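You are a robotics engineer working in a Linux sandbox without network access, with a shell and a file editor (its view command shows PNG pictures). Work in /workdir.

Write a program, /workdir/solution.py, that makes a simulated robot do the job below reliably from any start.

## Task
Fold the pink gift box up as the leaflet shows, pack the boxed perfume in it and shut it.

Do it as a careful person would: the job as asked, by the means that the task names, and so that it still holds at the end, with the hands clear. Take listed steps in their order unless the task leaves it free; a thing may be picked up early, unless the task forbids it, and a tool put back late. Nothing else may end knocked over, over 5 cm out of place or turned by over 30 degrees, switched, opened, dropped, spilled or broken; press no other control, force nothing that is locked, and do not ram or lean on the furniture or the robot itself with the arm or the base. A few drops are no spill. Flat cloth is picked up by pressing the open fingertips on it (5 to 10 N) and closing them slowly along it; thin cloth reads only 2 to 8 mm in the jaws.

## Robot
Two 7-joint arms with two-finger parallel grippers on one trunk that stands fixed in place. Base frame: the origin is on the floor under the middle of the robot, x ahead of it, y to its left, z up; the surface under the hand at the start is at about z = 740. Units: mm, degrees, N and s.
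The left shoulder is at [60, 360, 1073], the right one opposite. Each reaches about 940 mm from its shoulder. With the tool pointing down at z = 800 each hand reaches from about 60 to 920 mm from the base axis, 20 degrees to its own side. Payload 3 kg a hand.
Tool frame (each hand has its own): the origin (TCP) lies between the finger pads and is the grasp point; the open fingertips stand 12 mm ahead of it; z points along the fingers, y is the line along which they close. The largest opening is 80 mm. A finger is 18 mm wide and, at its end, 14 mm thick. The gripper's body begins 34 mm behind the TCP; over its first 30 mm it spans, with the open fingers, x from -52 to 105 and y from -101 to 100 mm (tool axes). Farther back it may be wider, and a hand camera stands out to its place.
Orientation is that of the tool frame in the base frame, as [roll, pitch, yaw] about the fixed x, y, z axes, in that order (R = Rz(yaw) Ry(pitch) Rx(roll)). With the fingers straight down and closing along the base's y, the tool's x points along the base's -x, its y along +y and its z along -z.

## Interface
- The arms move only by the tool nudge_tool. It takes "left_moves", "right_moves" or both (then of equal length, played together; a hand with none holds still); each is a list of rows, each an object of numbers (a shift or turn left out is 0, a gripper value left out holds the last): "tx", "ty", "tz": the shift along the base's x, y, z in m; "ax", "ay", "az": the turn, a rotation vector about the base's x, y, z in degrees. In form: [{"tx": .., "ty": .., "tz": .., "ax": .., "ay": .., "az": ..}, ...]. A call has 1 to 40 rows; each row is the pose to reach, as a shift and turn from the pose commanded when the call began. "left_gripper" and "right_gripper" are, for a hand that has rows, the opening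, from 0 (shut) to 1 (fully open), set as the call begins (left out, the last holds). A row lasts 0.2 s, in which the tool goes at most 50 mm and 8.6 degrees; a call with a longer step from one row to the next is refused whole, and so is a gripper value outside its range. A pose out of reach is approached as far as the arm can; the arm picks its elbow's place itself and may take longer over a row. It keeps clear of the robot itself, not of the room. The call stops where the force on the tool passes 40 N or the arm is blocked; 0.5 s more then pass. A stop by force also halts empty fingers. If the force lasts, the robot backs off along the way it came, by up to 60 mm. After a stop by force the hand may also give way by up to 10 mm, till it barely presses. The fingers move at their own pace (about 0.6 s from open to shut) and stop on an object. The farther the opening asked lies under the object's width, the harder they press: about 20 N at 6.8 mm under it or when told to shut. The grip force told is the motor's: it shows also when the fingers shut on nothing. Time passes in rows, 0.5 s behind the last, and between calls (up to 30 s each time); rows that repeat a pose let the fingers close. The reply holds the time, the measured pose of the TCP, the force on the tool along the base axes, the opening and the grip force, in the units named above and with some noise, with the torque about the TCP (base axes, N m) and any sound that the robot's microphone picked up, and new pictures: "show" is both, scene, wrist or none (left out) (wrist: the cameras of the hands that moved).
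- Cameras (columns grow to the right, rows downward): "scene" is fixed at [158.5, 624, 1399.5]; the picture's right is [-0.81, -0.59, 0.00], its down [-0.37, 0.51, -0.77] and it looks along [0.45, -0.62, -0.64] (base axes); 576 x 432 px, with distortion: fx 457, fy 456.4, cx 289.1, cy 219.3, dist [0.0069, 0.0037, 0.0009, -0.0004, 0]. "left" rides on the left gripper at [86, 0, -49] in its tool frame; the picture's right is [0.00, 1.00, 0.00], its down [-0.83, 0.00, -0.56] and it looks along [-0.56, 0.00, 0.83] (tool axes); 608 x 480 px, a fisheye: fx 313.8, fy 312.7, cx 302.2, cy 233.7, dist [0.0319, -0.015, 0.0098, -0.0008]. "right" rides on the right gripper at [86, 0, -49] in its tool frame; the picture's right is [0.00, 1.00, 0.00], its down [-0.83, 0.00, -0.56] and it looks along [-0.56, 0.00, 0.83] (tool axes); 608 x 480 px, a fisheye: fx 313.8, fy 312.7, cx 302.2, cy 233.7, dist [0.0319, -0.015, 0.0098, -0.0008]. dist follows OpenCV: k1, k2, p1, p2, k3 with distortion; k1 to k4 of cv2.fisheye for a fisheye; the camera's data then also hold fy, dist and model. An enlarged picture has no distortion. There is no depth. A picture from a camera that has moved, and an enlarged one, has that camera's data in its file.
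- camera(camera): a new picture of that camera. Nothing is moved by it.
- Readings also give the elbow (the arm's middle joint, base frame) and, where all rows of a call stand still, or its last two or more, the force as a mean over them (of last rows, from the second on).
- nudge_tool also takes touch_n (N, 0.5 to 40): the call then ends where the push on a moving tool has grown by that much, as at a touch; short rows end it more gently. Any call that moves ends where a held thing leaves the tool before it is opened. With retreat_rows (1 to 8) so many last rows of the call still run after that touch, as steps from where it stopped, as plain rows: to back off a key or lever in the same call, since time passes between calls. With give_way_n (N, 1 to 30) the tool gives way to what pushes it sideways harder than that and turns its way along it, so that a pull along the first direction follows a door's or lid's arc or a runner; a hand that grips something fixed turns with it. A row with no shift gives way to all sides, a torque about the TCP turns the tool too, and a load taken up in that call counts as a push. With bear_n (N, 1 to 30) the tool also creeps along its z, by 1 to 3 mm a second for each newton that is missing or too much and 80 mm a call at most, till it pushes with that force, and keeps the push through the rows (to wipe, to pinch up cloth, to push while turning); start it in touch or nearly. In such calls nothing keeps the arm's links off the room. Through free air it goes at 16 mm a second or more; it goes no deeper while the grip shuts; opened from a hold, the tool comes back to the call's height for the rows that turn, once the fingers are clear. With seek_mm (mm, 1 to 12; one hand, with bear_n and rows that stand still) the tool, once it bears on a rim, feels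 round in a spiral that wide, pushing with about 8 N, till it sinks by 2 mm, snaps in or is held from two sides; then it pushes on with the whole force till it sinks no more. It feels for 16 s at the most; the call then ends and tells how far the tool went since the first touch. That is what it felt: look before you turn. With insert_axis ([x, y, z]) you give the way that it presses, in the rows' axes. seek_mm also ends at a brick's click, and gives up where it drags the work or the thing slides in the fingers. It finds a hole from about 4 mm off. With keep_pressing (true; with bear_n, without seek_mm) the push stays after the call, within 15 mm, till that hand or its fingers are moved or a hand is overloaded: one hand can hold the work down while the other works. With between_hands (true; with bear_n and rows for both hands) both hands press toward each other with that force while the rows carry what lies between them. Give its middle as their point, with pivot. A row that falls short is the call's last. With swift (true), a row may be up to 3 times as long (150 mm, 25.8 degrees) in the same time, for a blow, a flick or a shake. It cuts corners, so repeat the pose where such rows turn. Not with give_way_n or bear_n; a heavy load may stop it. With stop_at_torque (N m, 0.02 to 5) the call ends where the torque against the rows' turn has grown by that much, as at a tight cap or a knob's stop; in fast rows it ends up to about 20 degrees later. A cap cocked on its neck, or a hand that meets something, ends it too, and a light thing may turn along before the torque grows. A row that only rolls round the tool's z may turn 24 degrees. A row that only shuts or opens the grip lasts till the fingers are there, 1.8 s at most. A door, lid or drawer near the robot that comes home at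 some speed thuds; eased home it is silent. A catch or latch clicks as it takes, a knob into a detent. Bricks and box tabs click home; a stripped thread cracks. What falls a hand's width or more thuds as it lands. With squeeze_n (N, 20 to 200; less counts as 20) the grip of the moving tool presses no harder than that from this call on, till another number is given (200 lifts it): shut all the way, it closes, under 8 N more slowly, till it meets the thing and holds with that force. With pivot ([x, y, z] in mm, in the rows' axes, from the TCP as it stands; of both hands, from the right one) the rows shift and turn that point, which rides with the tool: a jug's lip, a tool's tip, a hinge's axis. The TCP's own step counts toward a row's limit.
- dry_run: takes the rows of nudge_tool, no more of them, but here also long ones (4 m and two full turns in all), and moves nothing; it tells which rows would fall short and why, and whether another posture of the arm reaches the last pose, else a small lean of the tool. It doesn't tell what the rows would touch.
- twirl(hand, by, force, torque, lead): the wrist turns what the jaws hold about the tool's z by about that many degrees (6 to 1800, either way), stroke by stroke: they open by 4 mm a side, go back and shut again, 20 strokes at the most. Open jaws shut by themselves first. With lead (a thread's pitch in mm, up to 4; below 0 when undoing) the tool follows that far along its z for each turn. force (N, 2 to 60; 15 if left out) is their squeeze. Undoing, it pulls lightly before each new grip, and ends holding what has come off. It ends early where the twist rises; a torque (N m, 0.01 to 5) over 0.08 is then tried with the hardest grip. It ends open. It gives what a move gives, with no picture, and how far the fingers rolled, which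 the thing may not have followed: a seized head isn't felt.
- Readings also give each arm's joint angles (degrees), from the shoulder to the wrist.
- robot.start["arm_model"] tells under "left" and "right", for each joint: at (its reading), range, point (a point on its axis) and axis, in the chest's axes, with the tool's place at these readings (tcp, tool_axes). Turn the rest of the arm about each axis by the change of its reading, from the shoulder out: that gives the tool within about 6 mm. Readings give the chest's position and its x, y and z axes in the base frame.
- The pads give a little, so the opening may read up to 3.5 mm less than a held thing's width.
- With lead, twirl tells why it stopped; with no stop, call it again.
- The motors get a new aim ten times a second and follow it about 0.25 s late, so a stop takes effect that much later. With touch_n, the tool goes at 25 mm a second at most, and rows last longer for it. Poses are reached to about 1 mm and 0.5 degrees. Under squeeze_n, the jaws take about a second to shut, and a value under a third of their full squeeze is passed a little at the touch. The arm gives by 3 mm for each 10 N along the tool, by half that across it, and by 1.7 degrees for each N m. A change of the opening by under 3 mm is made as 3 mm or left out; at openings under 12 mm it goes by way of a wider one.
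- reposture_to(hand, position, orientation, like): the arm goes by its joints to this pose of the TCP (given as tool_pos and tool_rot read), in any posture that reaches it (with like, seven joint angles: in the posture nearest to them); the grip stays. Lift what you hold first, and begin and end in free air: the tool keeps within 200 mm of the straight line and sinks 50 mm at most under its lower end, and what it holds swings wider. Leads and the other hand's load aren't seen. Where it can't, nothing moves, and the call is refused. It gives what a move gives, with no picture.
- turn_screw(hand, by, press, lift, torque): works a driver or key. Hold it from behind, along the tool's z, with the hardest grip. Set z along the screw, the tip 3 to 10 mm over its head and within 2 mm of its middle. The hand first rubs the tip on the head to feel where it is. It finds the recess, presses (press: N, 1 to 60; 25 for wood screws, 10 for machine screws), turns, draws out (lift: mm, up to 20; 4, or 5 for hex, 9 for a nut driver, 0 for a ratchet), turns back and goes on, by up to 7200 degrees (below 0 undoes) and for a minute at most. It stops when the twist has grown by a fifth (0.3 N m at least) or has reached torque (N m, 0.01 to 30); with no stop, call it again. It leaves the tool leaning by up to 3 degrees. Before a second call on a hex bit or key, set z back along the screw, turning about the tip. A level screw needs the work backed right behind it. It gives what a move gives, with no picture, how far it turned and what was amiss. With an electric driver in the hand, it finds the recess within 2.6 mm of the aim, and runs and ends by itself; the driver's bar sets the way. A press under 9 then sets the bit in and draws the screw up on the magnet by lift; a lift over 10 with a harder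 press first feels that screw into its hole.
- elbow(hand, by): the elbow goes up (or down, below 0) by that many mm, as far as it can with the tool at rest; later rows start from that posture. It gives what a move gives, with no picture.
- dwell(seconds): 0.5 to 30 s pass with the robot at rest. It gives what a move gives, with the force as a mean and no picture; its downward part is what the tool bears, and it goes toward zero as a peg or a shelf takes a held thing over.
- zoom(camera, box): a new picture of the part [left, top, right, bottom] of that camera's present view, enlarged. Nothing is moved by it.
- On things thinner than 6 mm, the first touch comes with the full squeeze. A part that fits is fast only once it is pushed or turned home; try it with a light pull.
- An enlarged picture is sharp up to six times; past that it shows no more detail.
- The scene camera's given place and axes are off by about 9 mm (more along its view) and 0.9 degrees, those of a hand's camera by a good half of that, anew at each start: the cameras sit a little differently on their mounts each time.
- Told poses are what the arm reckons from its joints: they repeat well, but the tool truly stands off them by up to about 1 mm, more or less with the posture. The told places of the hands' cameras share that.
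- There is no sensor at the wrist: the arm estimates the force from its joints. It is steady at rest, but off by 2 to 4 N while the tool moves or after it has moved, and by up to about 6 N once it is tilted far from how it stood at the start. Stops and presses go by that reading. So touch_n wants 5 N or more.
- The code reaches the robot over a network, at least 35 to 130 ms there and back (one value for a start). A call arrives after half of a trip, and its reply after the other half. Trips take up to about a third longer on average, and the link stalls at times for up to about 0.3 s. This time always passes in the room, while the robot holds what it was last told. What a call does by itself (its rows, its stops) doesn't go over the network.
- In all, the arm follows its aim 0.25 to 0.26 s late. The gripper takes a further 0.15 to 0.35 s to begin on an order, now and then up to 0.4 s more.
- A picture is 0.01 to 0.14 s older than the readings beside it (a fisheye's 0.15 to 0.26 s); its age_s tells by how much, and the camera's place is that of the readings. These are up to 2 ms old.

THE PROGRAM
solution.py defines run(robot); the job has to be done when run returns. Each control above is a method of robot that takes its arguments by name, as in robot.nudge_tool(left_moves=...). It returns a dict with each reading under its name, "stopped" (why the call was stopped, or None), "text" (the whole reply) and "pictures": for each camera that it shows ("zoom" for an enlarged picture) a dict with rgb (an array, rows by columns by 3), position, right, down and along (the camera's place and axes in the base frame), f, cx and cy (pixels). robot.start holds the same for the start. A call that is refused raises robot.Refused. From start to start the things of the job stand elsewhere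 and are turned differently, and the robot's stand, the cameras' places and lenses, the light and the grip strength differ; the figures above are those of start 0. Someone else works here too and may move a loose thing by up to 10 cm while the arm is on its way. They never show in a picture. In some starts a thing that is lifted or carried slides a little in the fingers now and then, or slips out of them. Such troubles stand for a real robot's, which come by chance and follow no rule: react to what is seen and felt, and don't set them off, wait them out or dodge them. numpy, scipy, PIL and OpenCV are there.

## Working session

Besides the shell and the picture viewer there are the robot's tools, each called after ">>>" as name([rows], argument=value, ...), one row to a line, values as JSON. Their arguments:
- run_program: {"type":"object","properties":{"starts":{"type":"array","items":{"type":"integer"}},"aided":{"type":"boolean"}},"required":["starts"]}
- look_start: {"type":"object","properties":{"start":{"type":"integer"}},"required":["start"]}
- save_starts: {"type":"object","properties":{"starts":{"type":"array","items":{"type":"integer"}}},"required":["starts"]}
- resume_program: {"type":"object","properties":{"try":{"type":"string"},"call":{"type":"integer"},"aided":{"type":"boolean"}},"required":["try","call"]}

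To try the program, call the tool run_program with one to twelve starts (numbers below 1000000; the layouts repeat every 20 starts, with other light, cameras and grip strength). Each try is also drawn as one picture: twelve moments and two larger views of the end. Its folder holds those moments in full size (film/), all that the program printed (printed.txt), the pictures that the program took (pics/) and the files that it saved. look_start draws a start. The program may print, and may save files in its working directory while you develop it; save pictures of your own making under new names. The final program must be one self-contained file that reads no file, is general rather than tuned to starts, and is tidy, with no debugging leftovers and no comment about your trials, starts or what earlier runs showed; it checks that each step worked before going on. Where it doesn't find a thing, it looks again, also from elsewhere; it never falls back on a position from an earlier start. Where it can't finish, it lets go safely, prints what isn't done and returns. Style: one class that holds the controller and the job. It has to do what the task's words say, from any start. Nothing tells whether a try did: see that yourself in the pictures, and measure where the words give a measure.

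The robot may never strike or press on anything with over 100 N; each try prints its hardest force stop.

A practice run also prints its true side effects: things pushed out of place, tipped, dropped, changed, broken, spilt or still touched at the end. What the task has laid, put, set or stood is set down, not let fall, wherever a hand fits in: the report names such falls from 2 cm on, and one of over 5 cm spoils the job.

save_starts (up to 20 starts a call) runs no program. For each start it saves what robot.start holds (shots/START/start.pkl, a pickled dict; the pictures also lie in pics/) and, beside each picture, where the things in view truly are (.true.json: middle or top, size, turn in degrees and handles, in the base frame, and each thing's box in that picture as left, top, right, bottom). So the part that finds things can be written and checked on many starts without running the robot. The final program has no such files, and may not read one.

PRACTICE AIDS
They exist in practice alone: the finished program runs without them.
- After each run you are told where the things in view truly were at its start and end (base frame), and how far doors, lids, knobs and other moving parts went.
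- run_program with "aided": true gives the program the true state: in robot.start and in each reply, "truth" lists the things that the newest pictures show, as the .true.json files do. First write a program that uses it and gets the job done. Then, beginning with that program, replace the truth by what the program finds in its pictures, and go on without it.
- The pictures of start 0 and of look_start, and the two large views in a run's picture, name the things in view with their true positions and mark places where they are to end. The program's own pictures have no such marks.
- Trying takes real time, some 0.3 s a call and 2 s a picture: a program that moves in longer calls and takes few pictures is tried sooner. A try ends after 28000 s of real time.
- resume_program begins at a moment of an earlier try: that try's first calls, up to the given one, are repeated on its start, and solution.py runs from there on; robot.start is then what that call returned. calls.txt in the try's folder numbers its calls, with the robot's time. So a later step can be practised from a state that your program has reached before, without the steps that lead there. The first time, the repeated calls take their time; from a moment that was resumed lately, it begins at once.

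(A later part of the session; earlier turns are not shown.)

```bash
cd /workdir && cat src/a_head.py src/b_job.py
```

```text
"""Folds the pink gift box, packs the boxed perfume in it and shuts it.

Lengths are in mm and angles in degrees. The work is planned in the box's frame: its origin is on
the table under the middle of the box's floor, x runs along the front wall to the right, y runs
toward the lid and z up. A side is -1 (left) or 1 (right), for a hand as for a part of the box.
"""
import re
from contextlib import suppress
from functools import partial
from types import SimpleNamespace

import cv2
import numpy as np
from scipy.ndimage import map_coordinates
from scipy.spatial import cKDTree
from scipy.spatial.transform import Rotation

LEFT, RIGHT = -1, 1
SIDES = {LEFT: 'left', RIGHT: 'right'}
TABLE_Z = 740.0
SQUARE = -90.0                  # the box's yaw when its front wall faces the robot
WORK_PLACE = (500.0, 70.0)      # where both arms get round the box best
NEAREST = 385.0                 # the arms cannot work on a box that lies nearer
VIEWPOINTS = ((470, 50), (540, 130), (500, -20), (450, 110))
TRIES = 4

BATCH = 20                      # rows in one call
GIVE = 0.3                      # how far the arm yields along the tool, in mm for each N
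EASY_REACH = 540.0              # from the shoulder to a hand that points down
MOUNT_SPREADS = (4, 4, 5, 0.5, 0.5, 0.5)
TIP = 12.0                      # from the TCP to the fingertips
EDGE = 8.7                      # half a finger's width
BACK = 13.5                     # from a finger's pad to its back

CARD = 3.0
FLOOR_Y = 54.0                  # creases of the front and back wall
WALL_X = 88.3                   # creases of the outer side walls
RIM = 59.4                      # height of the creases on top of the walls
LID = 104.7
PERFUME = (105.0, 45.0, 32.0)
POSTURES = ((0, 0, 16), (0, 90, 22.5))      # pitch, roll and height of the perfume on its back and on its side

EAR = [(85, 57), (131, 57), (135, 61), (135, 94), (110, 107.5), (85, 109.5)]
WING = [(77, 114.5), (87, 116), (97, 122), (107, 133), (116, 146), (124, 160), (124, 194), (77, 210)]
FLAP = [(72, 216.6), (72, 247), (70, 256), (63, 264), (52, 268)]

# Each panel of the flat blank: the panel it hangs on, a point and the axis of its crease, its outline.
PANELS = {
    'floor': (None, (0, 0), (0, 0), [(-88.3, -54), (88.3, -54), (88.3, 54), (-88.3, 54)]),
    'front wall': ('floor', (0, -54), (-1, 0), [(-85, -112.3), (85, -112.3), (85, -54), (-85, -54)]),
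    'back wall': ('floor', (0, 54), (1, 0), [(-85, 54), (85, 54), (85, 111.9), (-85, 111.9)]),
    'lid': ('back wall', (0, 111.9), (1, 0), [(-77, 111.9), (77, 111.9), (77, 216.6), (-77, 216.6)]),
    'tuck flap': ('lid', (0, 216.6), (1, 0), FLAP + [(-x, y) for x, y in FLAP[::-1]]),
    **{f'{word} {name}': (parent.format(word), (side * crease, 0), (0, -side),
                          [(side * x, y) for x, y in outline[::side]])
       for side, word in SIDES.items() for name, parent, crease, outline in (
           ('front ear', 'front wall', 85, [(x, -y) for x, y in EAR[::-1]]),
           ('back ear', 'back wall', 85, EAR),
           ('outer wall', 'floor', 88.3, [(88.3, -55), (146.3, -55), (146.3, 55), (88.3, 55)]),
           ('wall top', '{} outer wall', 146.3, [(146.3, -51), (153, -51), (153, 51), (146.3, 51)]),
           ('inner wall', '{} wall top', 153, [(153, -51), (209, -48), (209, 48), (153, 51)]),
           ('lid wing', 'lid', 77, WING))},
}


def sin(angle):
    return np.sin(np.radians(angle))


def cos(angle):
    return np.cos(np.radians(angle))


def unit(vector):
    return np.asarray(vector, float) / np.linalg.norm(vector, axis=-1, keepdims=True)


def turn(vector):
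    """The matrix of a rotation vector."""
    return Rotation.from_rotvec(vector, degrees=True).as_matrix()


def turn_between(start, end):
    return Rotation.from_matrix(end @ start.T).as_rotvec(degrees=True)


def hand(heading=-90, lean=0, toward=0):
    """Axes of a hand that points down, its camera toward `heading`, its wrist leaning `toward`."""
    down = np.array([[cos(heading), sin(heading), 0], [sin(heading), -cos(heading), 0], [0, 0, -1]])
    return turn([-lean * sin(toward), lean * cos(toward), 0]) @ down


def outward(side):
    """The heading that leads away from the box on that side."""
    return 90 * side - 90


class GiftBoxPacker:
    """A step raises InterruptedError where it has to be broken off; it is then tried again."""

    def __init__(self, robot):
        self.robot = robot
        self.reading = robot.start
        self.aim = {side: self.measured(side) for side in SIDES}
        self.holds = {}
        self.clicks = 0
        self.place = np.array([*WORK_PLACE, SQUARE])
        self.angles = dict.fromkeys(PANELS, 0.0)
        self.bent = {}                  # creases bent since the last look, with the angles expected
        self.loose = {'lid'}            # creases that may spring or sag
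        self.mounts = {side: np.zeros(6) for side in SIDES}
        self.resting = 'floor'
        outlines = [outline for *_, outline in PANELS.values()]
        self.blank = self.make_shape('pink', outlines, CARD, self.is_crease, self.panel_poses)
        outline = np.multiply([(-1, -1), (1, -1), (1, 1), (-1, 1)], PERFUME[:2]) / 2
        self.carton = self.make_shape('green', [outline], PERFUME[2], lambda *_: True, self.carton_poses)
        self.perfume = None             # x, y, yaw, pitch, roll and height of its middle
        self.underside = None           # of the held perfume, in the tool's frame
        self.viewpoints = iter(VIEWPOINTS)
        self.bench = self.work_place = self.parking = None

    # ------------------------------------------------------------------ the job

    def run(self):
        steps = [('find the blank and the perfume', self.survey),
                 ('set the perfume aside', self.park_perfume),
                 ('lay the blank square', self.square_blank),
                 ('lift the walls off the table', self.lift_walls),
                 ('bring the box to the work place', self.bring_to_work_place),
                 ('fold the front wall up', self.fold_front_wall),
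                 ('fold the back wall up', self.fold_back_wall)]
        for side, word in SIDES.items():
            steps += [(f'fold the {word} back ear in', partial(self.fold_back_ear, side)),
                      (f'fold the {word} front ear in', partial(self.fold_front_ear, side))]
        steps += [(f'lock the {SIDES[side]} wall', partial(self.fold_side_wall, side)) for side in (RIGHT, LEFT)]
        steps += [(f'fold the {SIDES[side]} lid wing', partial(self.fold_wing, side)) for side in (LEFT, RIGHT)]
        steps += [('fold the tuck flap', self.fold_flap),
                  ('pack the perfume', self.pack_perfume),
                  ('shut the lid', self.shut_lid)]
        for index, (_, step) in enumerate(steps):
            if not any(self.attempt(step, again) for again in range(TRIES)):
                self.let_go()
                print('Not done:', '; '.join(name for name, _ in steps[index:]))
                return
        print('The perfume is packed and the box is shut.')

    def attempt(self, step, again):
        """Tries a step once and tells whether it was seen to have worked."""
        try:
            if again and self.bench is not None:
                self.look_again()
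            return step()
        except (InterruptedError, self.robot.Refused) as reason:
            print('Broken off:', reason)
            self.let_go()
            return False

    def park_perfume(self):
        """Sets the perfume down beyond the room that the right hand needs for folding."""
        def is_aside():
            return self.edge_points(self.carton, self.perfume)[:, 1].max() < self.parking[1] + PERFUME[0] / 2 + 20

        if not is_aside():
            self.grasp_perfume(6)
            self.carry([(np.array([*self.perfume[:2], TABLE_Z + 9]), self.aim[RIGHT][1]),
                        (np.array([*self.parking, TABLE_Z + 9]), turn([0, 0, SQUARE]) @ hand(0))])
            self.release(RIGHT)
            self.look_for_perfume()
        return is_aside()

    def square_blank(self):
        """Slides the blank to the bench by its lid and a side wall. It slips, so this takes a few strokes."""
        def strain(spots):
            return max(abs(np.linalg.norm(self.at([*spot, 0], hand())[0][:2] - self.shoulder(side)) - EASY_REACH)
                       for side, spot in spots.items())

        for stroke in range(2 * TRIES):
            spots = min(({side: (side * 45, 170), -side: (-side * 155, 0)} for side in SIDES), key=strain)
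            if self.slide(spots, self.bench, 12 + 2 * stroke):
                return True
        return False

    def lift_walls(self):
        """Creases the front and the back wall so that they stand off the table."""
        self.tip_blank_up()
        if self.angles['front wall'] < 13:
            self.release(RIGHT)
            return False
        self.lift_back_wall()
        self.stand_by(LEFT, RIGHT)
        self.look(SIDES)
        return self.angles['front wall'] > 18 and self.angles['back wall'] > 28

    def tip_blank_up(self):
        """Pins the front wall and swings the rest up, by the friction of a finger on the flap's edge."""
        def edge(x, angle, z=0.0):
            point = [x, 286 * cos(angle) - FLOOR_Y, table + z + 286 * sin(angle)]
            return self.at(point, hand(), (0, -15 - BACK, TIP))

        table = 0.0
        self.move({LEFT: [self.at([-170, 200, 130], hand())], RIGHT: [self.at([10, -86, 70], hand())]},
                  {LEFT: 30, RIGHT: 80}, free=True)
        self.press(RIGHT, [10, -86], hand(), 'front wall', force=24)
        self.bent = {'front wall': 19}
        if self.angles['front wall'] < 22:
            self.go(LEFT, [edge(-83, 0, z) for z in (60, 15, 5, 1, -2)])
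            table = np.clip(self.measured(LEFT)[0][2] - TIP - TABLE_Z, -1.5, 1.5) + 0.4
            self.go(LEFT, [edge(x, 0) for x in (-83, -77, -73, -69.5, -66.5, -64)])
            arc = [edge(np.interp(angle, [0, 20, 45, 80], [-64, -59, -58, -61]), angle)
                   for angle in (1, 2.5, 5, 8, 12, 16, 20, *np.linspace(26, 74, 9))]
            self.go(LEFT, arc)
            self.wait(3)
            self.go(LEFT, arc[:6:-1] + [edge(-100, 26)])
        self.fly(LEFT, [self.at([-200, 200, 170], hand(-90, 35, 180))], 80)
        self.look([LEFT], resting='front wall')

    def lift_back_wall(self):
        """Gets a finger under the flap of the tipped blank, pins the floor and swings the flap up."""
        def under(x, y, z):
            return self.at([x, y, z], hand(-90, 60, 180), (EDGE, 40, -6.5))

        def swung(angle, x=-58):
            return under(x, FLOOR_Y + 190 * cos(angle), 190 * sin(angle))

        tilt = self.angles['front wall'] - 4
        y, z = 294 * cos(tilt) - FLOOR_Y, max(294 * sin(tilt), 55)
        self.bent = {'front wall': 29, 'back wall': 46}
        self.go(LEFT, [under(-175, y, z + 45), under(-150, y, z), under(-58, y, z)])
        self.release(RIGHT)
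        self.press(RIGHT, [30, -22], hand(-90, 15, -90), 'floor', force=20, touch=(6, 0, TIP))
        self.go(LEFT, [swung(angle) for angle in np.linspace(28, 100, 9)])
        self.wait(2)
        self.go(LEFT, [swung(angle) for angle in np.linspace(100, 38, 6)] + [swung(38, -160)])
        self.release(RIGHT)

    def bring_to_work_place(self):
        """With its walls off the table the blank needs less room in front and behind."""
        spots = {side: (side * 175, 0) for side in SIDES}
        return any(self.slide(spots, self.work_place, 20 + 12 * stroke) for stroke in range(TRIES + 1))

    def fold_front_wall(self):
        """Card springs back, so every crease is bent far past its place and held there a while."""
        def push(angle, gap=0):
            y, z = self.wall_face(angle, 58.3 if angle <= 90 else 48)
            return self.at([-10, -y - gap, max(z - 10.3 * (angle <= 90), 5)], hand(), (-EDGE, 0, TIP))

        self.hold_panel(RIGHT)
        start = min(self.angles['front wall'] - 5, 80)
        self.bent = {'front wall': 83}
        self.fly(LEFT, [self.above(push(start, 10), 110), push(start, 10)], 50)
        self.go(LEFT, [push(angle) for angle in (*np.linspace(start, 90, 9), *np.linspace(96, 149, 9))])
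        self.wait(5)
        self.go(LEFT, [push(angle) for angle in np.linspace(149, 65, 6)] + [self.above(push(65), 130)])
        self.stand_by(LEFT)
        self.look([LEFT])
        return self.angles['front wall'] > 74

    def fold_back_wall(self):
        """Pushes the lid upright by the flap, then slides down it on to the back wall."""
        def behind(y, z):
            return self.at([-10, y, z], hand(), (EDGE, 0, TIP))

        def push(angle, along, lean=32):
            return self.at([-10, *self.wall_face(angle, along)], hand(-90, lean, 90), (EDGE, 0, TIP))

        self.hold_panel(RIGHT)
        _, y, z = self.on_panel('tuck flap', [0, 268, -CARD / 2])
        start = min(np.degrees(np.arctan2(z, y - FLOOR_Y)), 84)
        self.bent = {'back wall': 80}
        self.fly(LEFT, [behind(y - 40, max(z + 60, 210)), behind(y + 12, z + 20), behind(y + 12, z - 15)], 0)
        self.go(LEFT, [behind(FLOOR_Y + 213 * cos(angle), 213 * sin(angle) - 13.5) for angle in np.arange(start, 86, 8)]
                + [push(95, 195, 14), push(105, 195, 28)])
        self.go(LEFT, [push(112, 170), push(118, 140), push(123, 110), push(127, 80), push(130, 60)]
                + [push(angle, 48) for angle in (133, 137, 141, 145, 149)], step=20)
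        self.wait(5)
        self.go(LEFT, [push(135, 48), push(122, 60), push(115, 100), push(112, 150), push(100, 185, 24),
                       push(88, 195, 12), push(76, 200, 0), self.at([-40, 115, 240], hand(-100))])
        self.stand_by(LEFT)
        self.look([LEFT])
        return self.angles['back wall'] > 72

    def fold_back_ear(self, side):
        """The hand turns along with the ear, so that it stays clear of the lid."""
        def push(angle, along, z, twist, gap=0):
            heading = outward(side) - side * twist
            point = self.ear_face(side, 'back', angle, along, z) + gap * np.array([side * sin(twist), cos(twist), 0])
            corner = EDGE * np.clip((angle - twist + 5) / 15, 0, 1) * (angle >= twist)
            return self.at(point, hand(heading, 25 - twist / 10, heading), (-corner, -side * 25, TIP))

        ear = f'{SIDES[side]} back ear'
        self.hold_panel(-side)
        self.stand_by(side)
        if self.angles['back wall'] < 76:
            self.raise_back_wall(side)
        self.bent = {'back wall': 80, ear: 83}
        self.fly(side, [self.above(push(-8, 100, 25, 0, 8), 90), push(-8, 85, 25, 0, 8), push(-8, 45, 13, 0, 8)], 50)
        self.go(side, [push(angle, 41, 13, 0) for angle in (-5, 10, 25, 40, 55, 62)])
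        self.wait(1)
        self.go(side, [push(40, 41, 13, 0), push(20, 41, 14, 0), push(20, 41, 27, 10)]
                + [push(angle, 40, 27, angle - 10) for angle in (35, 50, 65)])
        self.go(side, [push(angle, np.interp(angle, [65, 100], [40, 36]), np.interp(angle, [90, 110], [27, 30]),
< truncated lines 302-462 >
...tand_by(RIGHT, swivel=30)
        self.fly(RIGHT, [self.at([200, 20, 270], hand(0))])
        start = 90 - self.angles['back wall'] - self.angles['lid']
        lean = np.clip(self.angles['tuck flap'] - start, -10, 33)
        self.bent = {'lid': -55, 'tuck flap': 73}
        self.fly(RIGHT, [self.above(pinch(start, lean, 90), 265), pinch(start, lean, 90), pinch(start, lean)], 40)
        self.grip(RIGHT, 0, squeeze_n=40)
        self.go(RIGHT, [pinch(*point) for point in np.linspace((start, lean), (94, 33), 13)])
        self.wait(5)
        self.go(RIGHT, [pinch(82, 30), pinch(70, 27), pinch(58, 25)])
        self.grip(RIGHT, 36)
        self.go(RIGHT, [self.shifted(RIGHT, y=-15, z=75)])
        self.stand_by(RIGHT)
        self.look([RIGHT])
        return self.angles['tuck flap'] > 60 and self.angles['lid'] < -35

    def pack_perfume(self):
        """The perfume travels just over the table and rises only beside the box."""
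        def carry(*points):
            self.carry([self.at(point, hand(0), (0, 0, 0)) for point in points])

        self.hold_rim(LEFT)
        if self.is_perfume_at_box() and self.is_packed():
            return True
        self.grasp_perfume(15)
        x, y, _ = self.in_box_frame(self.carton_poses(self.perfume)[1][0])
        if x > 175:
            carry((x, y, 9), (175, -40, 9), (160, -40, 45), (152, -40, 72))
        else:
            carry((x, y, 72))
        carry((min(x, 150), -40, 72), (30, -40, 72), (0, 2, 72))
        self.release(RIGHT)
        return self.is_packed()

    def is_packed(self):
        """Looks whether the perfume lies in the box and leaves room for the lid's wings and flap."""
        self.stand_by(RIGHT, out=90)
        self.look_for_perfume()
        points = self.in_box_frame(self.edge_points(self.carton, self.perfume))
        return np.all((points > (-72, -44, -10)) & (points < (72, 58, RIM)))

    def is_perfume_at_box(self):
        return np.linalg.norm(self.perfume[:2] - self.place[:2]) < 90

    def shut_lid(self):
        """The lid is checked from low at the side, where a gap under it shows best."""
        self.hold_rim(LEFT)
        self.stand_by(RIGHT)
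        self.look([RIGHT])
        if self.angles['lid'] < 0:
            self.raise_lid()
        self.tuck_lid()
        self.stand_by(RIGHT)
        self.fly(LEFT, [self.at([-230, 0, 85], self.level(LEFT))])
        self.wait(2)
        self.look(SIDES)
        self.stand_by(LEFT, level=True)
        return self.angles['lid'] > 86

    def raise_lid(self):
        def push(angle, back=0, up=0):
            y, z = self.lid_face(angle, LID if angle < 0 else 88, 0)
            return self.at([0, y + 2 + back, z + up - 16 * (angle < 0)], hand(), (EDGE, 0, TIP))

        start = self.angles['lid']
        self.bent = {'lid': 7}
        self.fly(RIGHT, [self.above(push(start, 15), 225), push(start, 15)], 40)
        self.go(RIGHT, [push(angle) for angle in np.linspace(start, 45, 14)])
        self.wait(2)
        self.go(RIGHT, [push(30), push(15), push(0), push(0, 10, 75)])
        self.stand_by(RIGHT)
        self.look([RIGHT])

    def tuck_lid(self):
        """One finger tips the lid while the other bends the flap in, so that it passes inside the front wall."""
        def push(angle, along, lean=0, opening=40, off=CARD / 2):
            return self.at([0, *self.lid_face(angle, along, off)], hand(0, lean, 90), (0, -opening / 2, TIP))

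        start = min(self.angles['lid'], 50)
        ready = push(start, 86, 0, 80, 20)
        self.bent = {'lid': 91}
        self.fly(RIGHT, [self.above(ready, 215), ready], 80)
        self.go(RIGHT, [push(angle, np.interp(angle, [24, 53], [86, 91]), 0, 80) for angle in np.linspace(start, 53, 7)])
        self.go(RIGHT, [push(53, 91, 0, opening) for opening in (70, 55, 46, 46)], 46)
        self.go(RIGHT, [push(53, along, lean, 46) for along, lean in ((88, -8), (84, -14), (78, -16), (73, -15))])
        self.go(RIGHT, [push(angle, 68, 39 - angle) for angle in (54, 54, 54, 54, 57, 60, 63, 66, 69, 71)], 40, step=10)
        self.go(RIGHT, [push(72, 69, -24), push(73, 71, -16), push(74, 72, -8), push(75, 73), push(76, 73, 8),
                        push(77, 73, 15), push(77, 72, 18), push(77, 62, 17), push(77, 54, 15), push(77, 48, 13)])
        self.go(RIGHT, [push(angle, 48, 88.5 - angle, 40, 2.5) for angle in (80, 83, 86, 88)])
        self.bear(RIGHT, 12)
        self.release(LEFT)
        self.bear(RIGHT, 15)
        self.fly(RIGHT, [self.shifted(RIGHT, z=10), self.shifted(RIGHT, z=120)], check=False)

    # ------------------------------------------------------------------ holding things

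    def press(self, side, point, axes, what, force=22, touch=(0, 0, TIP)):
        """Pins flat card to the table with the fingertips."""
        self.holds[side] = what
        self.go(side, [self.at([*point, z], axes, touch) for z in (45, 20, 10, 5, 2.5, 0.5, CARD - force / 4.5)])
        self.bear(side, force, 0.6 * self.aim[side][1][:, 2] + [0, 0, -0.4])

    def bear(self, side, force, axis=(0, 0, -1)):
        self.go(side, [self.aim[side]] * 6, bear_n=force, insert_axis=unit(axis).tolist(), keep_pressing=True)

    def slide(self, spots, goal, tolerance):
        """Tells whether the box lies square at the goal; if not, a fingertip of each hand draws it that way."""
        def poses(places, heights):
            return {side: [(self.at([*spot, z], hand(), place=place)[0], turn([0, 0, SQUARE]) @ hand(outward(side)))
                           for place in places for z in heights] for side, spot in spots.items()}

        before = self.place
        self.move(poses([before], [170]), dict.fromkeys(SIDES, 0), free=True)
        self.look(SIDES)
        way = [*goal, SQUARE] - self.place
        if np.linalg.norm(way[:2]) < tolerance and abs(way[2]) < 6:
            return True
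        if np.linalg.norm(self.place[:2] - before[:2]) < 70:
            self.move(poses([self.place], (45, 20, 10, 5, 2, 0)))
            with suppress(InterruptedError):
                self.move(poses(self.place + np.outer([0.28, 0.56, 0.84, 1.12], way), [0]), step=7)
                self.place = self.place + way
            self.move({side: [self.shifted(side, z=z) for z in (6, 15, 40)] for side in SIDES})
        return False

    def hold_panel(self, side):
        """Holds the box by the flat side wall and frees the other hand."""
        if self.holds.get(side) != 'panel':
            axes = hand(outward(side))
            self.fly(side, [self.at([side * 190, 0, 100], axes)], 66)
            self.press(side, [side * 184, 0], axes, 'panel')
            self.hand_over(-side)

    def hold_wall(self, side):
        """Holds the box by pinching the front wall and frees the other hand."""
        self.release(side)
        self.release(-side)
        self.stand_by(-side, side)
        self.look(SIDES)
        y = self.on_panel('front wall', [0, -95, 0])[1]
        self.fly(side, [self.wall_grasp(side, y, 70), self.wall_grasp(side, y), self.wall_grasp(side)], 40)
        self.holds[side] = 'wall'
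        self.grip(side, 0, squeeze_n=40)
        if not 1 < self.opening(side) < 8:
            raise InterruptedError('the front wall is not between the fingers')
        self.angles['front wall'] = 90
        self.look([-side])

    def wall_grasp(self, side, y=-FLOOR_Y, back=0):
        return self.at([side * (48 + back * sin(25)), y, 33 + back * cos(25)], hand(outward(side), 25, outward(side)))

    def hold_rim(self, side):
        """Holds the box with level fingers on a side wall, clear of the lid, and frees the other hand."""
        def over(u, z):
            return self.at([side * u, -8, z], self.level(side), (-EDGE, 0, TIP))

        if self.holds.get(side) != 'rim':
            self.stand_by(side, level=True)
            self.fly(side, [over(130, 110), over(100, 85), over(87, 70)], 58)
            self.holds[side] = 'rim'
            self.go(side, [over(87, z) for z in (64, 61, 59)])
            self.bear(side, 20)
            self.hand_over(-side)

    def hand_over(self, side):
        self.release(side)
        self.stand_by(side)
        self.look([side])

    def release(self, side):
        what = self.holds.pop(side, None)
        if what == 'wall':
            self.grip(side, 30, check=False)
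            self.fly(side, [self.shifted(side, side * 28, -4, 65), self.shifted(side, side * 60, -50, 90)], check=False)
        elif what == 'rim':
            self.fly(side, [self.shifted(side, z=25), self.shifted(side, side * 70, 0, 60)], check=False)
            self.stand_by(side, level=True)
        elif what == 'perfume':
            self.set_down()
        elif what:
            self.fly(side, [self.shifted(side, z=z) for z in (8, 13, 18, 24, 32, 45, 80)], check=False)

    def grasp_perfume(self, height):
        """Takes the perfume by its long sides, the fingertips that far above its underside."""
        def over(z):
            heading = (self.perfume[2] - SQUARE + 110) % 180 - 110
            return np.array([*self.perfume[:2], TABLE_Z + z + TIP]), turn([0, 0, SQUARE]) @ hand(heading)

        z = 130
        for _ in range(2 * TRIES):
            self.fly(RIGHT, [over(z)], 62 if self.is_perfume_at_box() else 76)
            self.look_for_perfume()
            miss = np.linalg.norm(over(z)[0] - self.aim[RIGHT][0])
            if z == 60 and miss < 6:
                break
            z = 60 if miss < 30 else 130
        else:
            raise InterruptedError('the perfume does not stay in place')
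        self.go(RIGHT, [over(45), over(height)], step=5, touch_n=20 if self.is_perfume_at_box() else 10)
        self.grip(RIGHT, 0, rows=7, squeeze_n=20)
        if not 26 < self.opening(RIGHT) < 50:
            raise InterruptedError('the perfume is not between the fingers')
        self.holds[RIGHT] = 'perfume'
        self.underside = np.array([0, 0, TIP + height])
        self.look_in_hand()

    def carry(self, path):
        """Brings the middle of the perfume's underside along a path, and makes up for a slide in the fingers."""
        def poses(points):
            return [(point - axes @ self.underside, axes) for point, axes in points]

        self.go(RIGHT, poses(path), step=25, carrying=True)
        self.look_in_hand()
        self.go(RIGHT, poses(path[-1:]), step=10, carrying=True)

    def set_down(self):
        """Lowers the perfume till it rests and lets it go. The first touch may be the hand's on the lid."""
        self.perfume[:2] = self.aim[RIGHT][0][:2]
        for force in (12, 8):
            if self.opening(RIGHT) > 26 and self.aim[RIGHT][0][2] > TABLE_Z + self.underside[2] + 7:
                with suppress(InterruptedError):
                    self.go(RIGHT, [self.above(self.aim[RIGHT], self.underside[2] + 1)], step=5, touch_n=force)
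        self.grip(RIGHT, self.opening(RIGHT) + 12, check=False)
        self.fly(RIGHT, [self.shifted(RIGHT, z=50), self.shifted(RIGHT, y=-22, z=115)], check=False)

    def let_go(self):
        """Opens both hands and takes them clear of the box, from wherever they are."""
        for side in sorted((RIGHT, LEFT), key=self.holds.__contains__):
            try:
                self.aim[side] = position, axes = self.measured(side)
                if side in self.holds:
                    self.release(side)
                elif position[2] < TABLE_Z + 230:
                    self.grip(side, min(self.opening(side) + 20, 80), check=False)
                    away = position - 60 * axes[:, 2], axes
                    self.fly(side, [away, self.above(away, 270)], step=20, check=False)
                self.stand_by(side, level=self.is_level(side))
            except (InterruptedError, self.robot.Refused) as reason:
                print(f'The {SIDES[side]} hand is not clear:', reason)

    # ------------------------------------------------------------------ places on the box

    def box_axes(self):
        return turn([0, 0, self.place[2]])

    def at(self, point, axes, touch=(0, 0, TIP), place=None):
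        """The tool's pose that brings `touch`, a point of the tool, to a point of the box's frame."""
        x, y, yaw = self.place if place is None else place
        spin = turn([0, 0, yaw])
        return [x, y, TABLE_Z] + spin @ (point - axes @ touch), spin @ axes

    def in_box_frame(self, points):
        return (points - [*self.place[:2], TABLE_Z]) @ self.box_axes()

    def astride(self, side, opening, z):
        """Jaws over a side wall, the outer pad on its outside."""
        return self.at([side * (WALL_X + 2 - opening / 2), 0, z], hand())

    def tipped_out(self, side, pose, angle):
        """A pose swung outward about the foot of a side wall."""
        foot = self.at([side * WALL_X, 0, 0], hand(), (0, 0, 0))[0]
        spin = turn(self.box_axes() @ [0, side * angle, 0])
        return foot + spin @ (pose[0] - foot), spin @ pose[1]

    def shifted(self, side, x=0, y=0, z=0):
        return self.aim[side][0] + self.box_axes() @ [x, y, z], self.aim[side][1]

    @staticmethod
    def above(pose, height):
        return np.array([*pose[0][:2], TABLE_Z + height]), pose[1]

    @staticmethod
    def level(side):
        return hand(outward(-side), 78, outward(side))

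    def fix(self, *names):
        """Notes that these creases are locked square."""
        self.angles.update(dict.fromkeys(names, 90.0))
        self.loose -= set(names)

    @staticmethod
    def panel_frames(angles):
        """For each panel, the turn and shift from the flat blank's middle plane into the box's frame."""
        frames = {None: (np.eye(3), np.array([0, 0, CARD / 2]))}
        spins = turn([np.multiply((*axis, 0), angles[name]) for name, (_, _, axis, _) in PANELS.items()])
        for (name, (parent, point, _, _)), spin in zip(PANELS.items(), spins):
            axes, shift = frames[parent]
            frames[name] = axes @ spin, shift + axes @ ((np.eye(3) - spin) @ (*point, 0))
        return frames

    def on_panel(self, name, point):
        axes, shift = self.panel_frames(self.angles)[name]
        return axes @ point + shift

    @staticmethod
    def wall_face(angle, along):
        """Distance from the middle and height of a point on the outside of the front or back wall."""
        return (FLOOR_Y + along * cos(angle) + CARD / 2 * sin(angle),
                CARD / 2 + along * sin(angle) - CARD / 2 * cos(angle))

    @staticmethod
    def ear_face(side, wall, angle, along, z):
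        """A point on the outside of an ear whose wall leans out as a folded wall does."""
        y = FLOOR_Y + 0.14 * (z - CARD / 2) - along * sin(angle) + CARD / 2 * cos(angle)
        return np.array([side * (85 + along * cos(angle) + CARD / 2 * sin(angle)), y if wall == 'back' else -y, z])

    @staticmethod
    def lid_face(angle, along, off):
        return FLOOR_Y - along * sin(angle) + off * cos(angle), RIM + along * cos(angle) + off * sin(angle)
```

```bash
cd /workdir && sed -n 178,345p src/b_job.py
```

```text
        self.go(side, [push(40, 41, 13, 0), push(20, 41, 14, 0), push(20, 41, 27, 10)]
                + [push(angle, 40, 27, angle - 10) for angle in (35, 50, 65)])
        self.go(side, [push(angle, np.interp(angle, [65, 100], [40, 36]), np.interp(angle, [90, 110], [27, 30]),
                            min(angle - 10, 90)) for angle in np.linspace(75, 150, 8)])
        self.wait(4)
        self.go(side, [push(angle, 37, 30, 90) for angle in np.linspace(150, 90, 5)] + [push(90, 37, 30, 90, 9)])
        self.go(side, [self.shifted(side, y=-20, z=45), self.shifted(side, y=-30, z=75),
                       self.at([side * 130, -80, 130], hand(-90 + 30 * side))])
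        self.stand_by(side)
        self.look([side])
        return self.angles[ear] > 68

    def fold_front_ear(self, side):
        def push(angle, along, z, gap=0):
            point = self.ear_face(side, 'front', angle, along, z) - [0, gap, 0]
            touch = (-EDGE, -side * (20 + np.interp(angle, [75, 105], [BACK, 0])), TIP)
            return self.at(point, hand(outward(side), 25, outward(side)), touch)

        ear = f'{SIDES[side]} front ear'
        self.hold_panel(-side)
        self.stand_by(side)
        self.bent = {ear: 83}
        self.fly(side, [push(-8, 41, z, 10) for z in (90, 30, 13)], 40)
        self.go(side, [push(angle, 41, 13) for angle in (-5, 10, 25, 40, 55, 70, 80)])
        self.wait(1)
        self.go(side, [push(55, 41, 13), push(35, 41, 14)] + [push(angle, 41, 31) for angle in (35, 50, 65, 80)]
                + [push(angle, np.interp(angle, [80, 110], [41, 34]), 31) for angle in np.linspace(90, 152, 7)])
        self.wait(4)
        self.go(side, [push(angle, 36, 31) for angle in np.linspace(152, 70, 6)] + [push(70, 36, 85)])
        self.stand_by(side)
        self.look([side])
        return self.angles[ear] > 68

    def raise_back_wall(self, side):
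        """Bends a back wall that has sagged forward again, by the top of the lid."""
        def behind(y, z):
            return self.at([30 * side, y, z], hand(), (EDGE, 0, TIP))

        _, y, z = self.on_panel('tuck flap', [0, 268, -CARD / 2])
        self.bent = {'back wall': 81}
        self.fly(side, [self.at([side * 190, 110, 260], hand()), behind(y + 25, 250), behind(y + 25, z - 18)], 0)
        self.go(side, [behind(min(y, 100), 190), behind(50, 195), behind(30, 195)])
        self.wait(2)
        self.go(side, [behind(115, 195), behind(115, 255), self.at([side * 190, 90, 260], hand())])
        self.stand_by(side)
        self.look([side])

    def fold_side_wall(self, side):
        outer, top, inner, *ears = (f'{SIDES[side]} {name}' for name in
                                    ('outer wall', 'wall top', 'inner wall', 'front ear', 'back ear'))
        if self.angles['back wall'] < 76:
            (self.hold_panel if side == RIGHT else self.hold_rim)(-side)
            self.raise_back_wall(side)
        self.hold_wall(-side)
        self.stand_by(side)
        self.bent = {'back wall': 88, outer: 90}
        if self.angles[inner] < 30:
            self.raise_side_wall(side)
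            self.roll_side_wall(side)
        else:
            self.right_side_wall(side, 95 - self.angles[outer])
        self.lock_side_wall(side)
        self.stand_by(side, out=100)
        self.look([side])
        locked = self.angles[inner] > 75 or self.clicks > 0 and self.angles[outer] > 70
        if locked:
            self.fix(outer, top, inner, *ears)
        return locked

    def raise_side_wall(self, side):
        """The hand on the front wall tips the box, so that a finger gets under the flat side wall."""
        def push(swing, tilt=0, lean=30, depth=11, along=121.5):
            u, z = 2 * WALL_X + along * cos(swing), CARD / 2 + along * sin(swing)
            u, z = u * cos(tilt) - z * sin(tilt) - WALL_X, u * sin(tilt) + z * cos(tilt)
            point = [side * (u - depth * sin(lean)), -28 if lean else -15, z - depth * cos(lean)]
            return self.at(point, hand(-90, lean, outward(side)), (0, side * BACK, TIP))

        def tipped(tilt):
            return self.tipped_out(-side, self.wall_grasp(-side), tilt)

        ready = push(-5, 14, along=145)
        self.fly(side, [self.above(ready, 120)], 0)
        self.move({-side: [tipped(tilt) for tilt in (3, 7, 11, 14, 14)], side: [self.aim[side], ready]})
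        self.go(side, [push(-5, 14, along=123), push(2, 14, along=123)])
        self.move({-side: [tipped(tilt) for tilt in (11, 8, 5, 2, 0, 0)],
                   side: [push(9, 11), push(16, 8), push(23, 5), push(31, 2), push(36)]})
        self.bear(-side, 15)
        self.go(side, [push(44), push(52, 0, 30, 12), push(60, 0, 30, 13)]
                + [push(swing, 0, lean, 14) for swing, lean in ((68, 24), (76, 17), (84, 9), (92, 2), (98, 0))])
        self.wait(2)

    def roll_side_wall(self, side):
        """Bends the inner wall in over the ears with the back of a finger."""
        def push(u, z, opening=48):
            return self.at([side * u, 0, z], hand(), (0, side * (opening / 2 + BACK), TIP))

        self.go(side, [push(100, 109, 0), push(130, 104, 0)], step=12)
        self.go(side, [self.aim[side]] * 3 + [push(89, 105)], 48)
        self.go(side, [push(WALL_X + 1.5 * cos(angle) - along * sin(angle), RIM + along * cos(angle) + 1.5 * sin(angle))
                       for angle, along in zip(range(15, 91, 15), (47, 48, 49, 50, 51, 51))])
        self.wait(2)
        self.go(side, [push(37.3, 50)])

    def right_side_wall(self, side, tilt):
        """Takes up again a side wall that has been rolled and has sprung back."""
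        ready = [self.tipped_out(side, self.astride(side, 48, z), tilt) for z in (85, 50)]
        self.fly(side, [self.above(ready[0], 130), ready[0]], 48)
        self.go(side, [self.tipped_out(side, self.astride(side, 48, 50), angle) for angle in np.linspace(tilt, 0, 7)], step=12)

    def lock_side_wall(self, side):
        """The jaws bring the inner wall's tabs over their slots and the palm presses them home."""
        def press(opening, force):
            with suppress(InterruptedError):
                self.go(side, [self.astride(side, 10, 21)] * 2)
                self.grip(side, opening, squeeze_n=20)
                self.go(side, [self.astride(side, 10, z) for z in (18, 16)])
                self.go(side, [self.aim[side]] * 10, bear_n=force)
                self.wait(0.5)

        self.go(side, [self.astride(side, 40, z) for z in (50, 50, 50, 50, 40, 30, 21)], 40)
        self.clicks = 0
        for opening in (32, 24, 17):
            self.go(side, [self.astride(side, opening, 21)] * 3, opening)
        for opening, force in ((10, 24), (9, 24), (11, 24), (8, 26), (10, 28), (9, 28), (8, 28)):
            if not self.clicks:
                press(opening, force)
        press(13, 22)
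        self.go(side, [self.astride(side, 10, 21)] * 3, 24)
        self.fly(side, [self.shifted(side, z=75), self.shifted(side, x=side * 60, y=-20, z=130)], check=False)

    def fold_wing(self, side):
        """A level finger sweeps the wing round; the jaws then squeeze it flat on the upright lid."""
        def push(angle, along, gap=0):
            point = [side * (77 + along * cos(angle) + 1.5 * sin(angle)),
                     lid_y + gap - along * sin(angle) + 1.5 * cos(angle), 118]
            return self.at(point, self.level(side), (EDGE, -side * (20 + np.interp(angle, [75, 105], [BACK, 0])), TIP))

        def astride(opening, u=50):
            return self.at([side * u, lid_y + 2.5 - opening / 2, 118], self.level(side), (EDGE, 0, TIP))

        wing = f'{SIDES[side]} lid wing'
        if self.holds.get(-side) != 'wall':
            self.hold_rim(-side)
        self.stand_by(side, level=True)
        lid_y = self.on_panel('lid', [0, 170, 0])[1]
        self.bent = {wing: 94}
        self.fly(side, [push(0, 90, 12), push(0, 42, 10)], 40)
        self.go(side, [push(angle, np.interp(angle, [75, 105], [42, 33])) for angle in np.linspace(-8, 130, 22)])
        for opening in (27, 11):
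            self.go(side, [astride(opening)] * 3, opening)
        self.wait(4)
        self.go(side, [astride(27), astride(40), astride(40), astride(40), astride(40, 75), astride(40, 125)], 40)
        self.stand_by(side, level=True)
        self.look([side])
        return self.angles[wing] > 82

    def fold_flap(self):
        """Holds the flap upright and carries it back, so that the lid swings open under it."""
        def pinch(back, lean=0, along=30):
            point = [0, FLOOR_Y + LID * sin(back) - along * sin(lean), RIM + LID * cos(back) + along * cos(lean)]
            return self.at(point, hand(0, lean, -90))

        self.hold_rim(LEFT)
        self.stand_by(RIGHT, swivel=30)
        self.fly(RIGHT, [self.at([200, 20, 270], hand(0))])
        start = 90 - self.angles['back wall'] - self.angles['lid']
        lean = np.clip(self.angles['tuck flap'] - start, -10, 33)
        self.bent = {'lid': -55, 'tuck flap': 73}
```

```bash
cd /workdir && cat src/c_move.py src/d_see.py src/z_tail.py
```

```text
    # ------------------------------------------------------------------ moving the arms

    def measured(self, side):
        angles = self.reading[f'{SIDES[side]}_tool_rot']
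        return (np.array(self.reading[f'{SIDES[side]}_tool_pos'], float),
                Rotation.from_euler('xyz', angles, degrees=True).as_matrix())

    def opening(self, side):
        return self.reading[f'{SIDES[side]}_opening']

    def wait(self, seconds):
        self.note(self.robot.dwell(seconds=seconds))

    def go(self, side, path, opening=None, **options):
        self.move({side: path}, {} if opening is None else {side: opening}, **options)

    def fly(self, side, path, opening=None, **options):
        """A move that ends in free air."""
        self.go(side, path, opening, free=True, **options)

    def grip(self, side, opening, rows=4, **options):
        self.go(side, [self.aim[side]] * rows, opening, **options)

    def move(self, paths, openings=None, step=40, turn_step=8, free=False, check=True, carrying=False, **options):
        """Takes the hands through their poses together."""
        rows = self.subdivide(paths, step, turn_step)
        while rows:
            batch, rows = rows[:BATCH], rows[BATCH:]
            stopped = self.send(batch, openings or {}, options)
            if stopped and (carrying or 'left the tool' not in stopped):
                raise InterruptedError(stopped)
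            if stopped:
                # Card that springs off a finger is reported as a lost load; the path goes on from there.
                rest = batch[min(int(re.search(r'\d+', stopped).group()), len(batch) - 1):] + rows
                rows = self.subdivide({side: [row[side] for row in rest] for side in paths}, step, turn_step)
        for side in paths:
            short = np.linalg.norm(self.measured(side)[0] - self.aim[side][0]) > 16
            if free or short:
                self.aim[side] = self.measured(side)
            if check and short:
                raise InterruptedError(f'the {SIDES[side]} hand fell short')

    def send(self, rows, openings, options):
        """Plays rows of poses in one call and returns why it was stopped, if it was."""
        arguments = {f'{SIDES[side]}_gripper': float(opening) / 80 for side, opening in openings.items()}
        for side in rows[0]:
            position, axes = self.aim[side]
            arguments[f'{SIDES[side]}_moves'] = [
                dict(zip(('tx', 'ty', 'tz', 'ax', 'ay', 'az'),
                         np.r_[(row[side][0] - position) / 1000, turn_between(axes, row[side][1])].tolist()))
                for row in rows]
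        self.note(self.robot.nudge_tool(**arguments, **options))
        self.aim.update(rows[-1])
        if self.reading['stopped'] or 'bear_n' in options:
            for side in rows[0]:
                position, axes = self.measured(side)
                push = np.array(self.reading[f'{SIDES[side]}_wrist_force'])
                self.aim[side] = position - GIVE * (push + push @ axes[:, 2] * axes[:, 2]) / 2, axes
        return self.reading['stopped']

    def note(self, reading):
        self.reading = reading
        self.clicks += str(reading.get('heard')).count('click')

    def subdivide(self, paths, step, turn_step):
        rows, last = [], {side: self.aim[side] for side in paths}
        for index in range(max(map(len, paths.values()))):
            goal = {side: path[min(index, len(path) - 1)] for side, path in paths.items()}
            ways = {side: (goal[side][0] - last[side][0], turn_between(last[side][1], goal[side][1])) for side in paths}
            count = int(max(max(np.linalg.norm(shift) / step, np.linalg.norm(spin) / turn_step)
                            for shift, spin in ways.values()) - 1e-6) + 1
            rows += [{side: (last[side][0] + shift * part, turn(spin * part) @ last[side][1])
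                      for side, (shift, spin) in ways.items()} for part in np.arange(1, count + 1) / count]
            last = goal
        return rows

    def stand_by(self, *sides, swivel=50, level=False, out=200):
        """Takes free hands to their side of the box, from where their cameras overlook it."""
        def pose(side):
            return (self.at([side * 240, 0, 200], self.level(side), place=place) if level else
                    self.at([side * out, -20, 220], hand(-90 + 65 * side), place=place))

        def is_there(side):
            position, axes = self.aim[side] = self.measured(side)
            return np.linalg.norm(position - pose(side)[0]) < 15 and np.linalg.norm(turn_between(axes, pose(side)[1])) < 8

        place = np.clip(self.place, (430, 0, SQUARE - 12), (640, 140, SQUARE + 12))
        paths = {side: [pose(side)] * 2 for side in sides if not is_there(side) and level == self.is_level(side)}
        if paths:
            self.move(paths, dict.fromkeys(paths, 80), free=True)
        for side in sides:
            now = self.arm(side, self.reading[f'{SIDES[side]}_joint angles'])[3]
            if level != self.is_level(side) or not level and abs(now - swivel) > 20:
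                clear = self.at([side * 250, -20, 290], hand(), place=place)[0]
                self.fly(side, [(clear, self.aim[side][1])])
                self.swing(side, (clear, pose(side)[1]), 25 if level else swivel)
                self.fly(side, [pose(side)] * 2, 80)

    def shoulder(self, side):
        return np.add(self.robot.start['chest position'], self.robot.start['arm_model'][SIDES[side]]['point'][1])[:2]

    def is_level(self, side):
        return self.aim[side][1][2, 2] > -0.35

    def swing(self, side, pose, swivel):
        """Goes to a pose by the joints, in the roomiest posture whose elbow is swung out that far."""
        low, high = np.transpose(self.robot.start['arm_model'][SIDES[side]]['range'])

        def room(joints):
            miss = np.linalg.norm(self.arm(side, joints)[0] - pose[0])
            return min(*(joints - low), *(high - joints), joints[5] - 5) - miss

        guesses = [[-10, 20 + swivel / 2, 10 + swivel, 125, roll, 60, 0] for roll in (-90, 0, 80)]
        joints = max((self.solve_arm(side, guess, pose, swivel) for guess in guesses), key=room)
        self.reading = self.robot.reposture_to(
            hand=SIDES[side], position=pose[0].tolist(), like=joints.tolist(),
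            orientation=Rotation.from_matrix(pose[1]).as_euler('xyz', degrees=True).tolist())
        self.aim[side] = self.measured(side)
        if self.reading['stopped']:
            raise InterruptedError(self.reading['stopped'])

    def arm(self, side, joints):
        """The tool's position and axes, its Jacobian and the elbow's outward swivel at these joint angles."""
        model = self.robot.start['arm_model'][SIDES[side]]
        axes, shift, points, hinges = np.eye(3), np.array(self.robot.start['chest position']), [], []
        spins = turn(unit(model['axis']) * np.subtract(joints, model['at'])[:, None])
        for point, hinge, spin in zip(np.array(model['point']), unit(model['axis']), spins):
            points.append(axes @ point + shift)
            hinges.append(axes @ hinge)
            axes, shift = axes @ spin, shift + axes @ (point - spin @ point)
        position = axes @ model['tcp'] + shift
        jacobian = np.vstack([np.cross(hinges, position - points).T / 300, np.transpose(hinges)])
        reach, elbow = unit(points[5] - points[1]), points[3] - points[1]
        across = unit(np.cross(reach, [0, 0, 1]))
        swivel = np.degrees(np.arctan2(side * elbow @ across, elbow @ np.cross(across, reach)))
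        return position, axes @ np.transpose(model['tool_axes']), jacobian, swivel

    def solve_arm(self, side, guess, pose, swivel):
        joints = np.array(guess, float)
        for _ in range(30):
            position, axes, jacobian, now = self.arm(side, joints)
            error = np.r_[np.degrees((pose[0] - position) / 300), turn_between(axes, pose[1]), swivel - now]
            if np.linalg.norm(error) < 0.1:
                break
            jacobian = np.vstack([jacobian, [self.arm(side, joints + nudge)[3] - now for nudge in np.eye(7)]])
            change = jacobian.T @ np.linalg.solve(jacobian @ jacobian.T + 1e-4 * np.eye(7), error)
            joints += change * min(1, 17 / np.abs(change).max())
            if joints[5] < 0:
                joints[4:] = joints[4] + 180, -joints[5], joints[6] + 180
        joints[[4, 6]] = (joints[[4, 6]] + [180, 225]) % 360 - [180, 225]
        return joints


    # ------------------------------------------------------------------ looking

    def survey(self):
        """Looks at the table from several sides, learns how the cameras sit and chooses where to work."""
        def views(x, y, out, z, twist, lean=0):
            self.move({side: [(np.array([x, y - side * out, TABLE_Z + z]),
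                               turn([0, 0, SQUARE]) @ hand(-90 + side * twist, lean, 90))] * 2 for side in SIDES},
                      dict.fromkeys(SIDES, 80), free=True)
            return self.pictures(SIDES)

        pictures = views(*next(self.viewpoints), 200, 330, 5, lean=15)
        for side in SIDES:
            self.swing(side, self.aim[side], 45)
        flat = np.zeros(len(PANELS))
        spreads = np.r_[30, 30, 10, flat]
        self.mounts = {side: np.zeros(6) for side in SIDES}
        values = self.search_box(pictures, np.r_[WORK_PLACE, SQUARE, flat], 280, np.arange(-180, 180, 10))
        values = self.fit(pictures, self.blank, values, spreads, (16, 10))[0]
        x, y = np.clip(values[:2] + [30, 0], (450, 30), (580, 200))
        pictures += views(x, y, 200, 220, 85) + views(x - 20, y, 150, 150, 15)
        values, share = self.fit(pictures, self.blank, values, spreads, (20, 14, 8, 5, 3, 3), calibrate=True)
        self.perfume, perfume_share = self.match_perfume(pictures, (520, -100), 340)
        if share < 0.42 or perfume_share < 0.3:
            return False
        self.place = values[:3]
        self.choose_places(pictures, values)
        return True

    def choose_places(self, pictures, values):
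        """Maps the bare table, and picks where to crease the blank, to fold the box and to set the perfume aside."""
        def roomy(footprint, wish, leeway):
            spots = self.grid(*leeway, 5)[:, :2] + wish
            spots = spots[spots[:, 0] > NEAREST]
            crowding = (30 - taken.query(spots[:, None] + footprint[:, :2], distance_upper_bound=30)[0]).clip(0)
            return spots[np.argmin(np.sum(crowding ** 2, axis=1) / 10 + abs(spots - wish) @ [1, 3])]

        cells = self.grid(480, 560, 5) + [600, -20, TABLE_Z]
        bare = np.max([self.sample(cv2.blur(picture['wood'], (5, 5)), self.project(picture, cells))
                       for picture in pictures], axis=0) > 0.7
        own = cKDTree(np.vstack([self.face_points(values), self.edge_points(self.carton, self.perfume)])[:, :2])
        taken = cKDTree(cells[~bare & (own.query(cells[:, :2])[0] > 28), :2])
        self.bench = roomy(self.face_points(np.r_[18, 0, SQUARE, values[3:]]), WORK_PLACE, (120, 40))
        self.work_place = roomy(self.grid(120, 200, 20) + [75, 0, 0], (WORK_PLACE[0], self.bench[1]), (100, 0))
        self.parking = roomy(self.grid(60, 40, 20), self.work_place - [0, 370], (150, 10))

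    def pictures(self, sides):
        self.wait(0.5)
        return [self.prepare(self.robot.camera(camera=SIDES[side])['pictures'][SIDES[side]], side) for side in sides]

    def look(self, sides, resting='floor'):
        """Brings the box's place and angles up to date. The panel `resting` lies on the table."""
        pictures = self.pictures(sides)
        self.resting = resting
        self.loose |= set(self.bent)
        guess = np.r_[self.place, list({**self.angles, **self.bent}.values())]
        matches = [self.match_box(pictures, guess)]
        if matches[0][1] < (0.25 if self.holds else 0.5):
            matches.append(self.match_box(pictures, self.search_box(pictures, guess, 130, np.arange(-40, 41, 5))))
        values, share = max(matches, key=lambda match: match[1])
        if share < 0.18:
            raise InterruptedError('the box is not in sight')
        shift = np.linalg.norm((values[:3] - self.place) * [1, 1, 2])
        self.angles, self.bent = dict(zip(PANELS, values[3:])), {}
        if shift > 8 or not all(map(self.is_level, sides)):     # a level camera judges distance poorly
            self.place = values[:3]
        if shift > 16 and self.holds:
            raise InterruptedError('the box has slipped')

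    def look_again(self):
        free = [side for side in SIDES if side not in self.holds]
        for side in free:
            self.stand_by(side, level=self.is_level(side))
        self.look(free)

    def look_for_perfume(self):
        """Looks from where the right hand is, and then from other sides, as its glossy top may glare."""
        for view in (None, (-110, -290, -90), (0, -470, 0), (0, -130, -25), (120, -330, 30)):
            if view:
                x, y = self.work_place + view[:2]
                pose = np.array([max(x, 400), y, TABLE_Z + 240]), turn([0, 0, SQUARE]) @ hand(view[2])
                self.fly(RIGHT, [self.above(self.aim[RIGHT], 240), pose], 80)
            values, share = self.match_perfume(self.pictures([RIGHT]), self.perfume, 400 if view else 150)
            if share > 0.36:
                self.perfume = values
                return
        raise InterruptedError('the perfume is not in sight')

    def look_in_hand(self):
        """Sees how the perfume lies between the fingers."""
        pictures = self.pictures([RIGHT])
        if self.opening(RIGHT) < 26:
            raise InterruptedError('the perfume has slipped out')
        position, axes = self.measured(RIGHT)
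        x, y, z = position + axes @ self.underside
        pitch, roll, height = POSTURES[int(self.opening(RIGHT) < 38)]
        guess = [x, y, np.degrees(np.arctan2(axes[1, 0], axes[0, 0])), pitch, roll, z - TABLE_Z + height]
        values, share = self.fit_perfume(pictures, guess, (10, 10, 3, 10, 0, 10), (45, 30, 22, 15, 9, 6, 4, 3))
        if share > 0.36:
            self.perfume = values
            self.underside = ([*values[:2], self.edge_points(self.carton, values)[:, 2].min()] - position) @ axes

def run(robot):
    GiftBoxPacker(robot).run()
```

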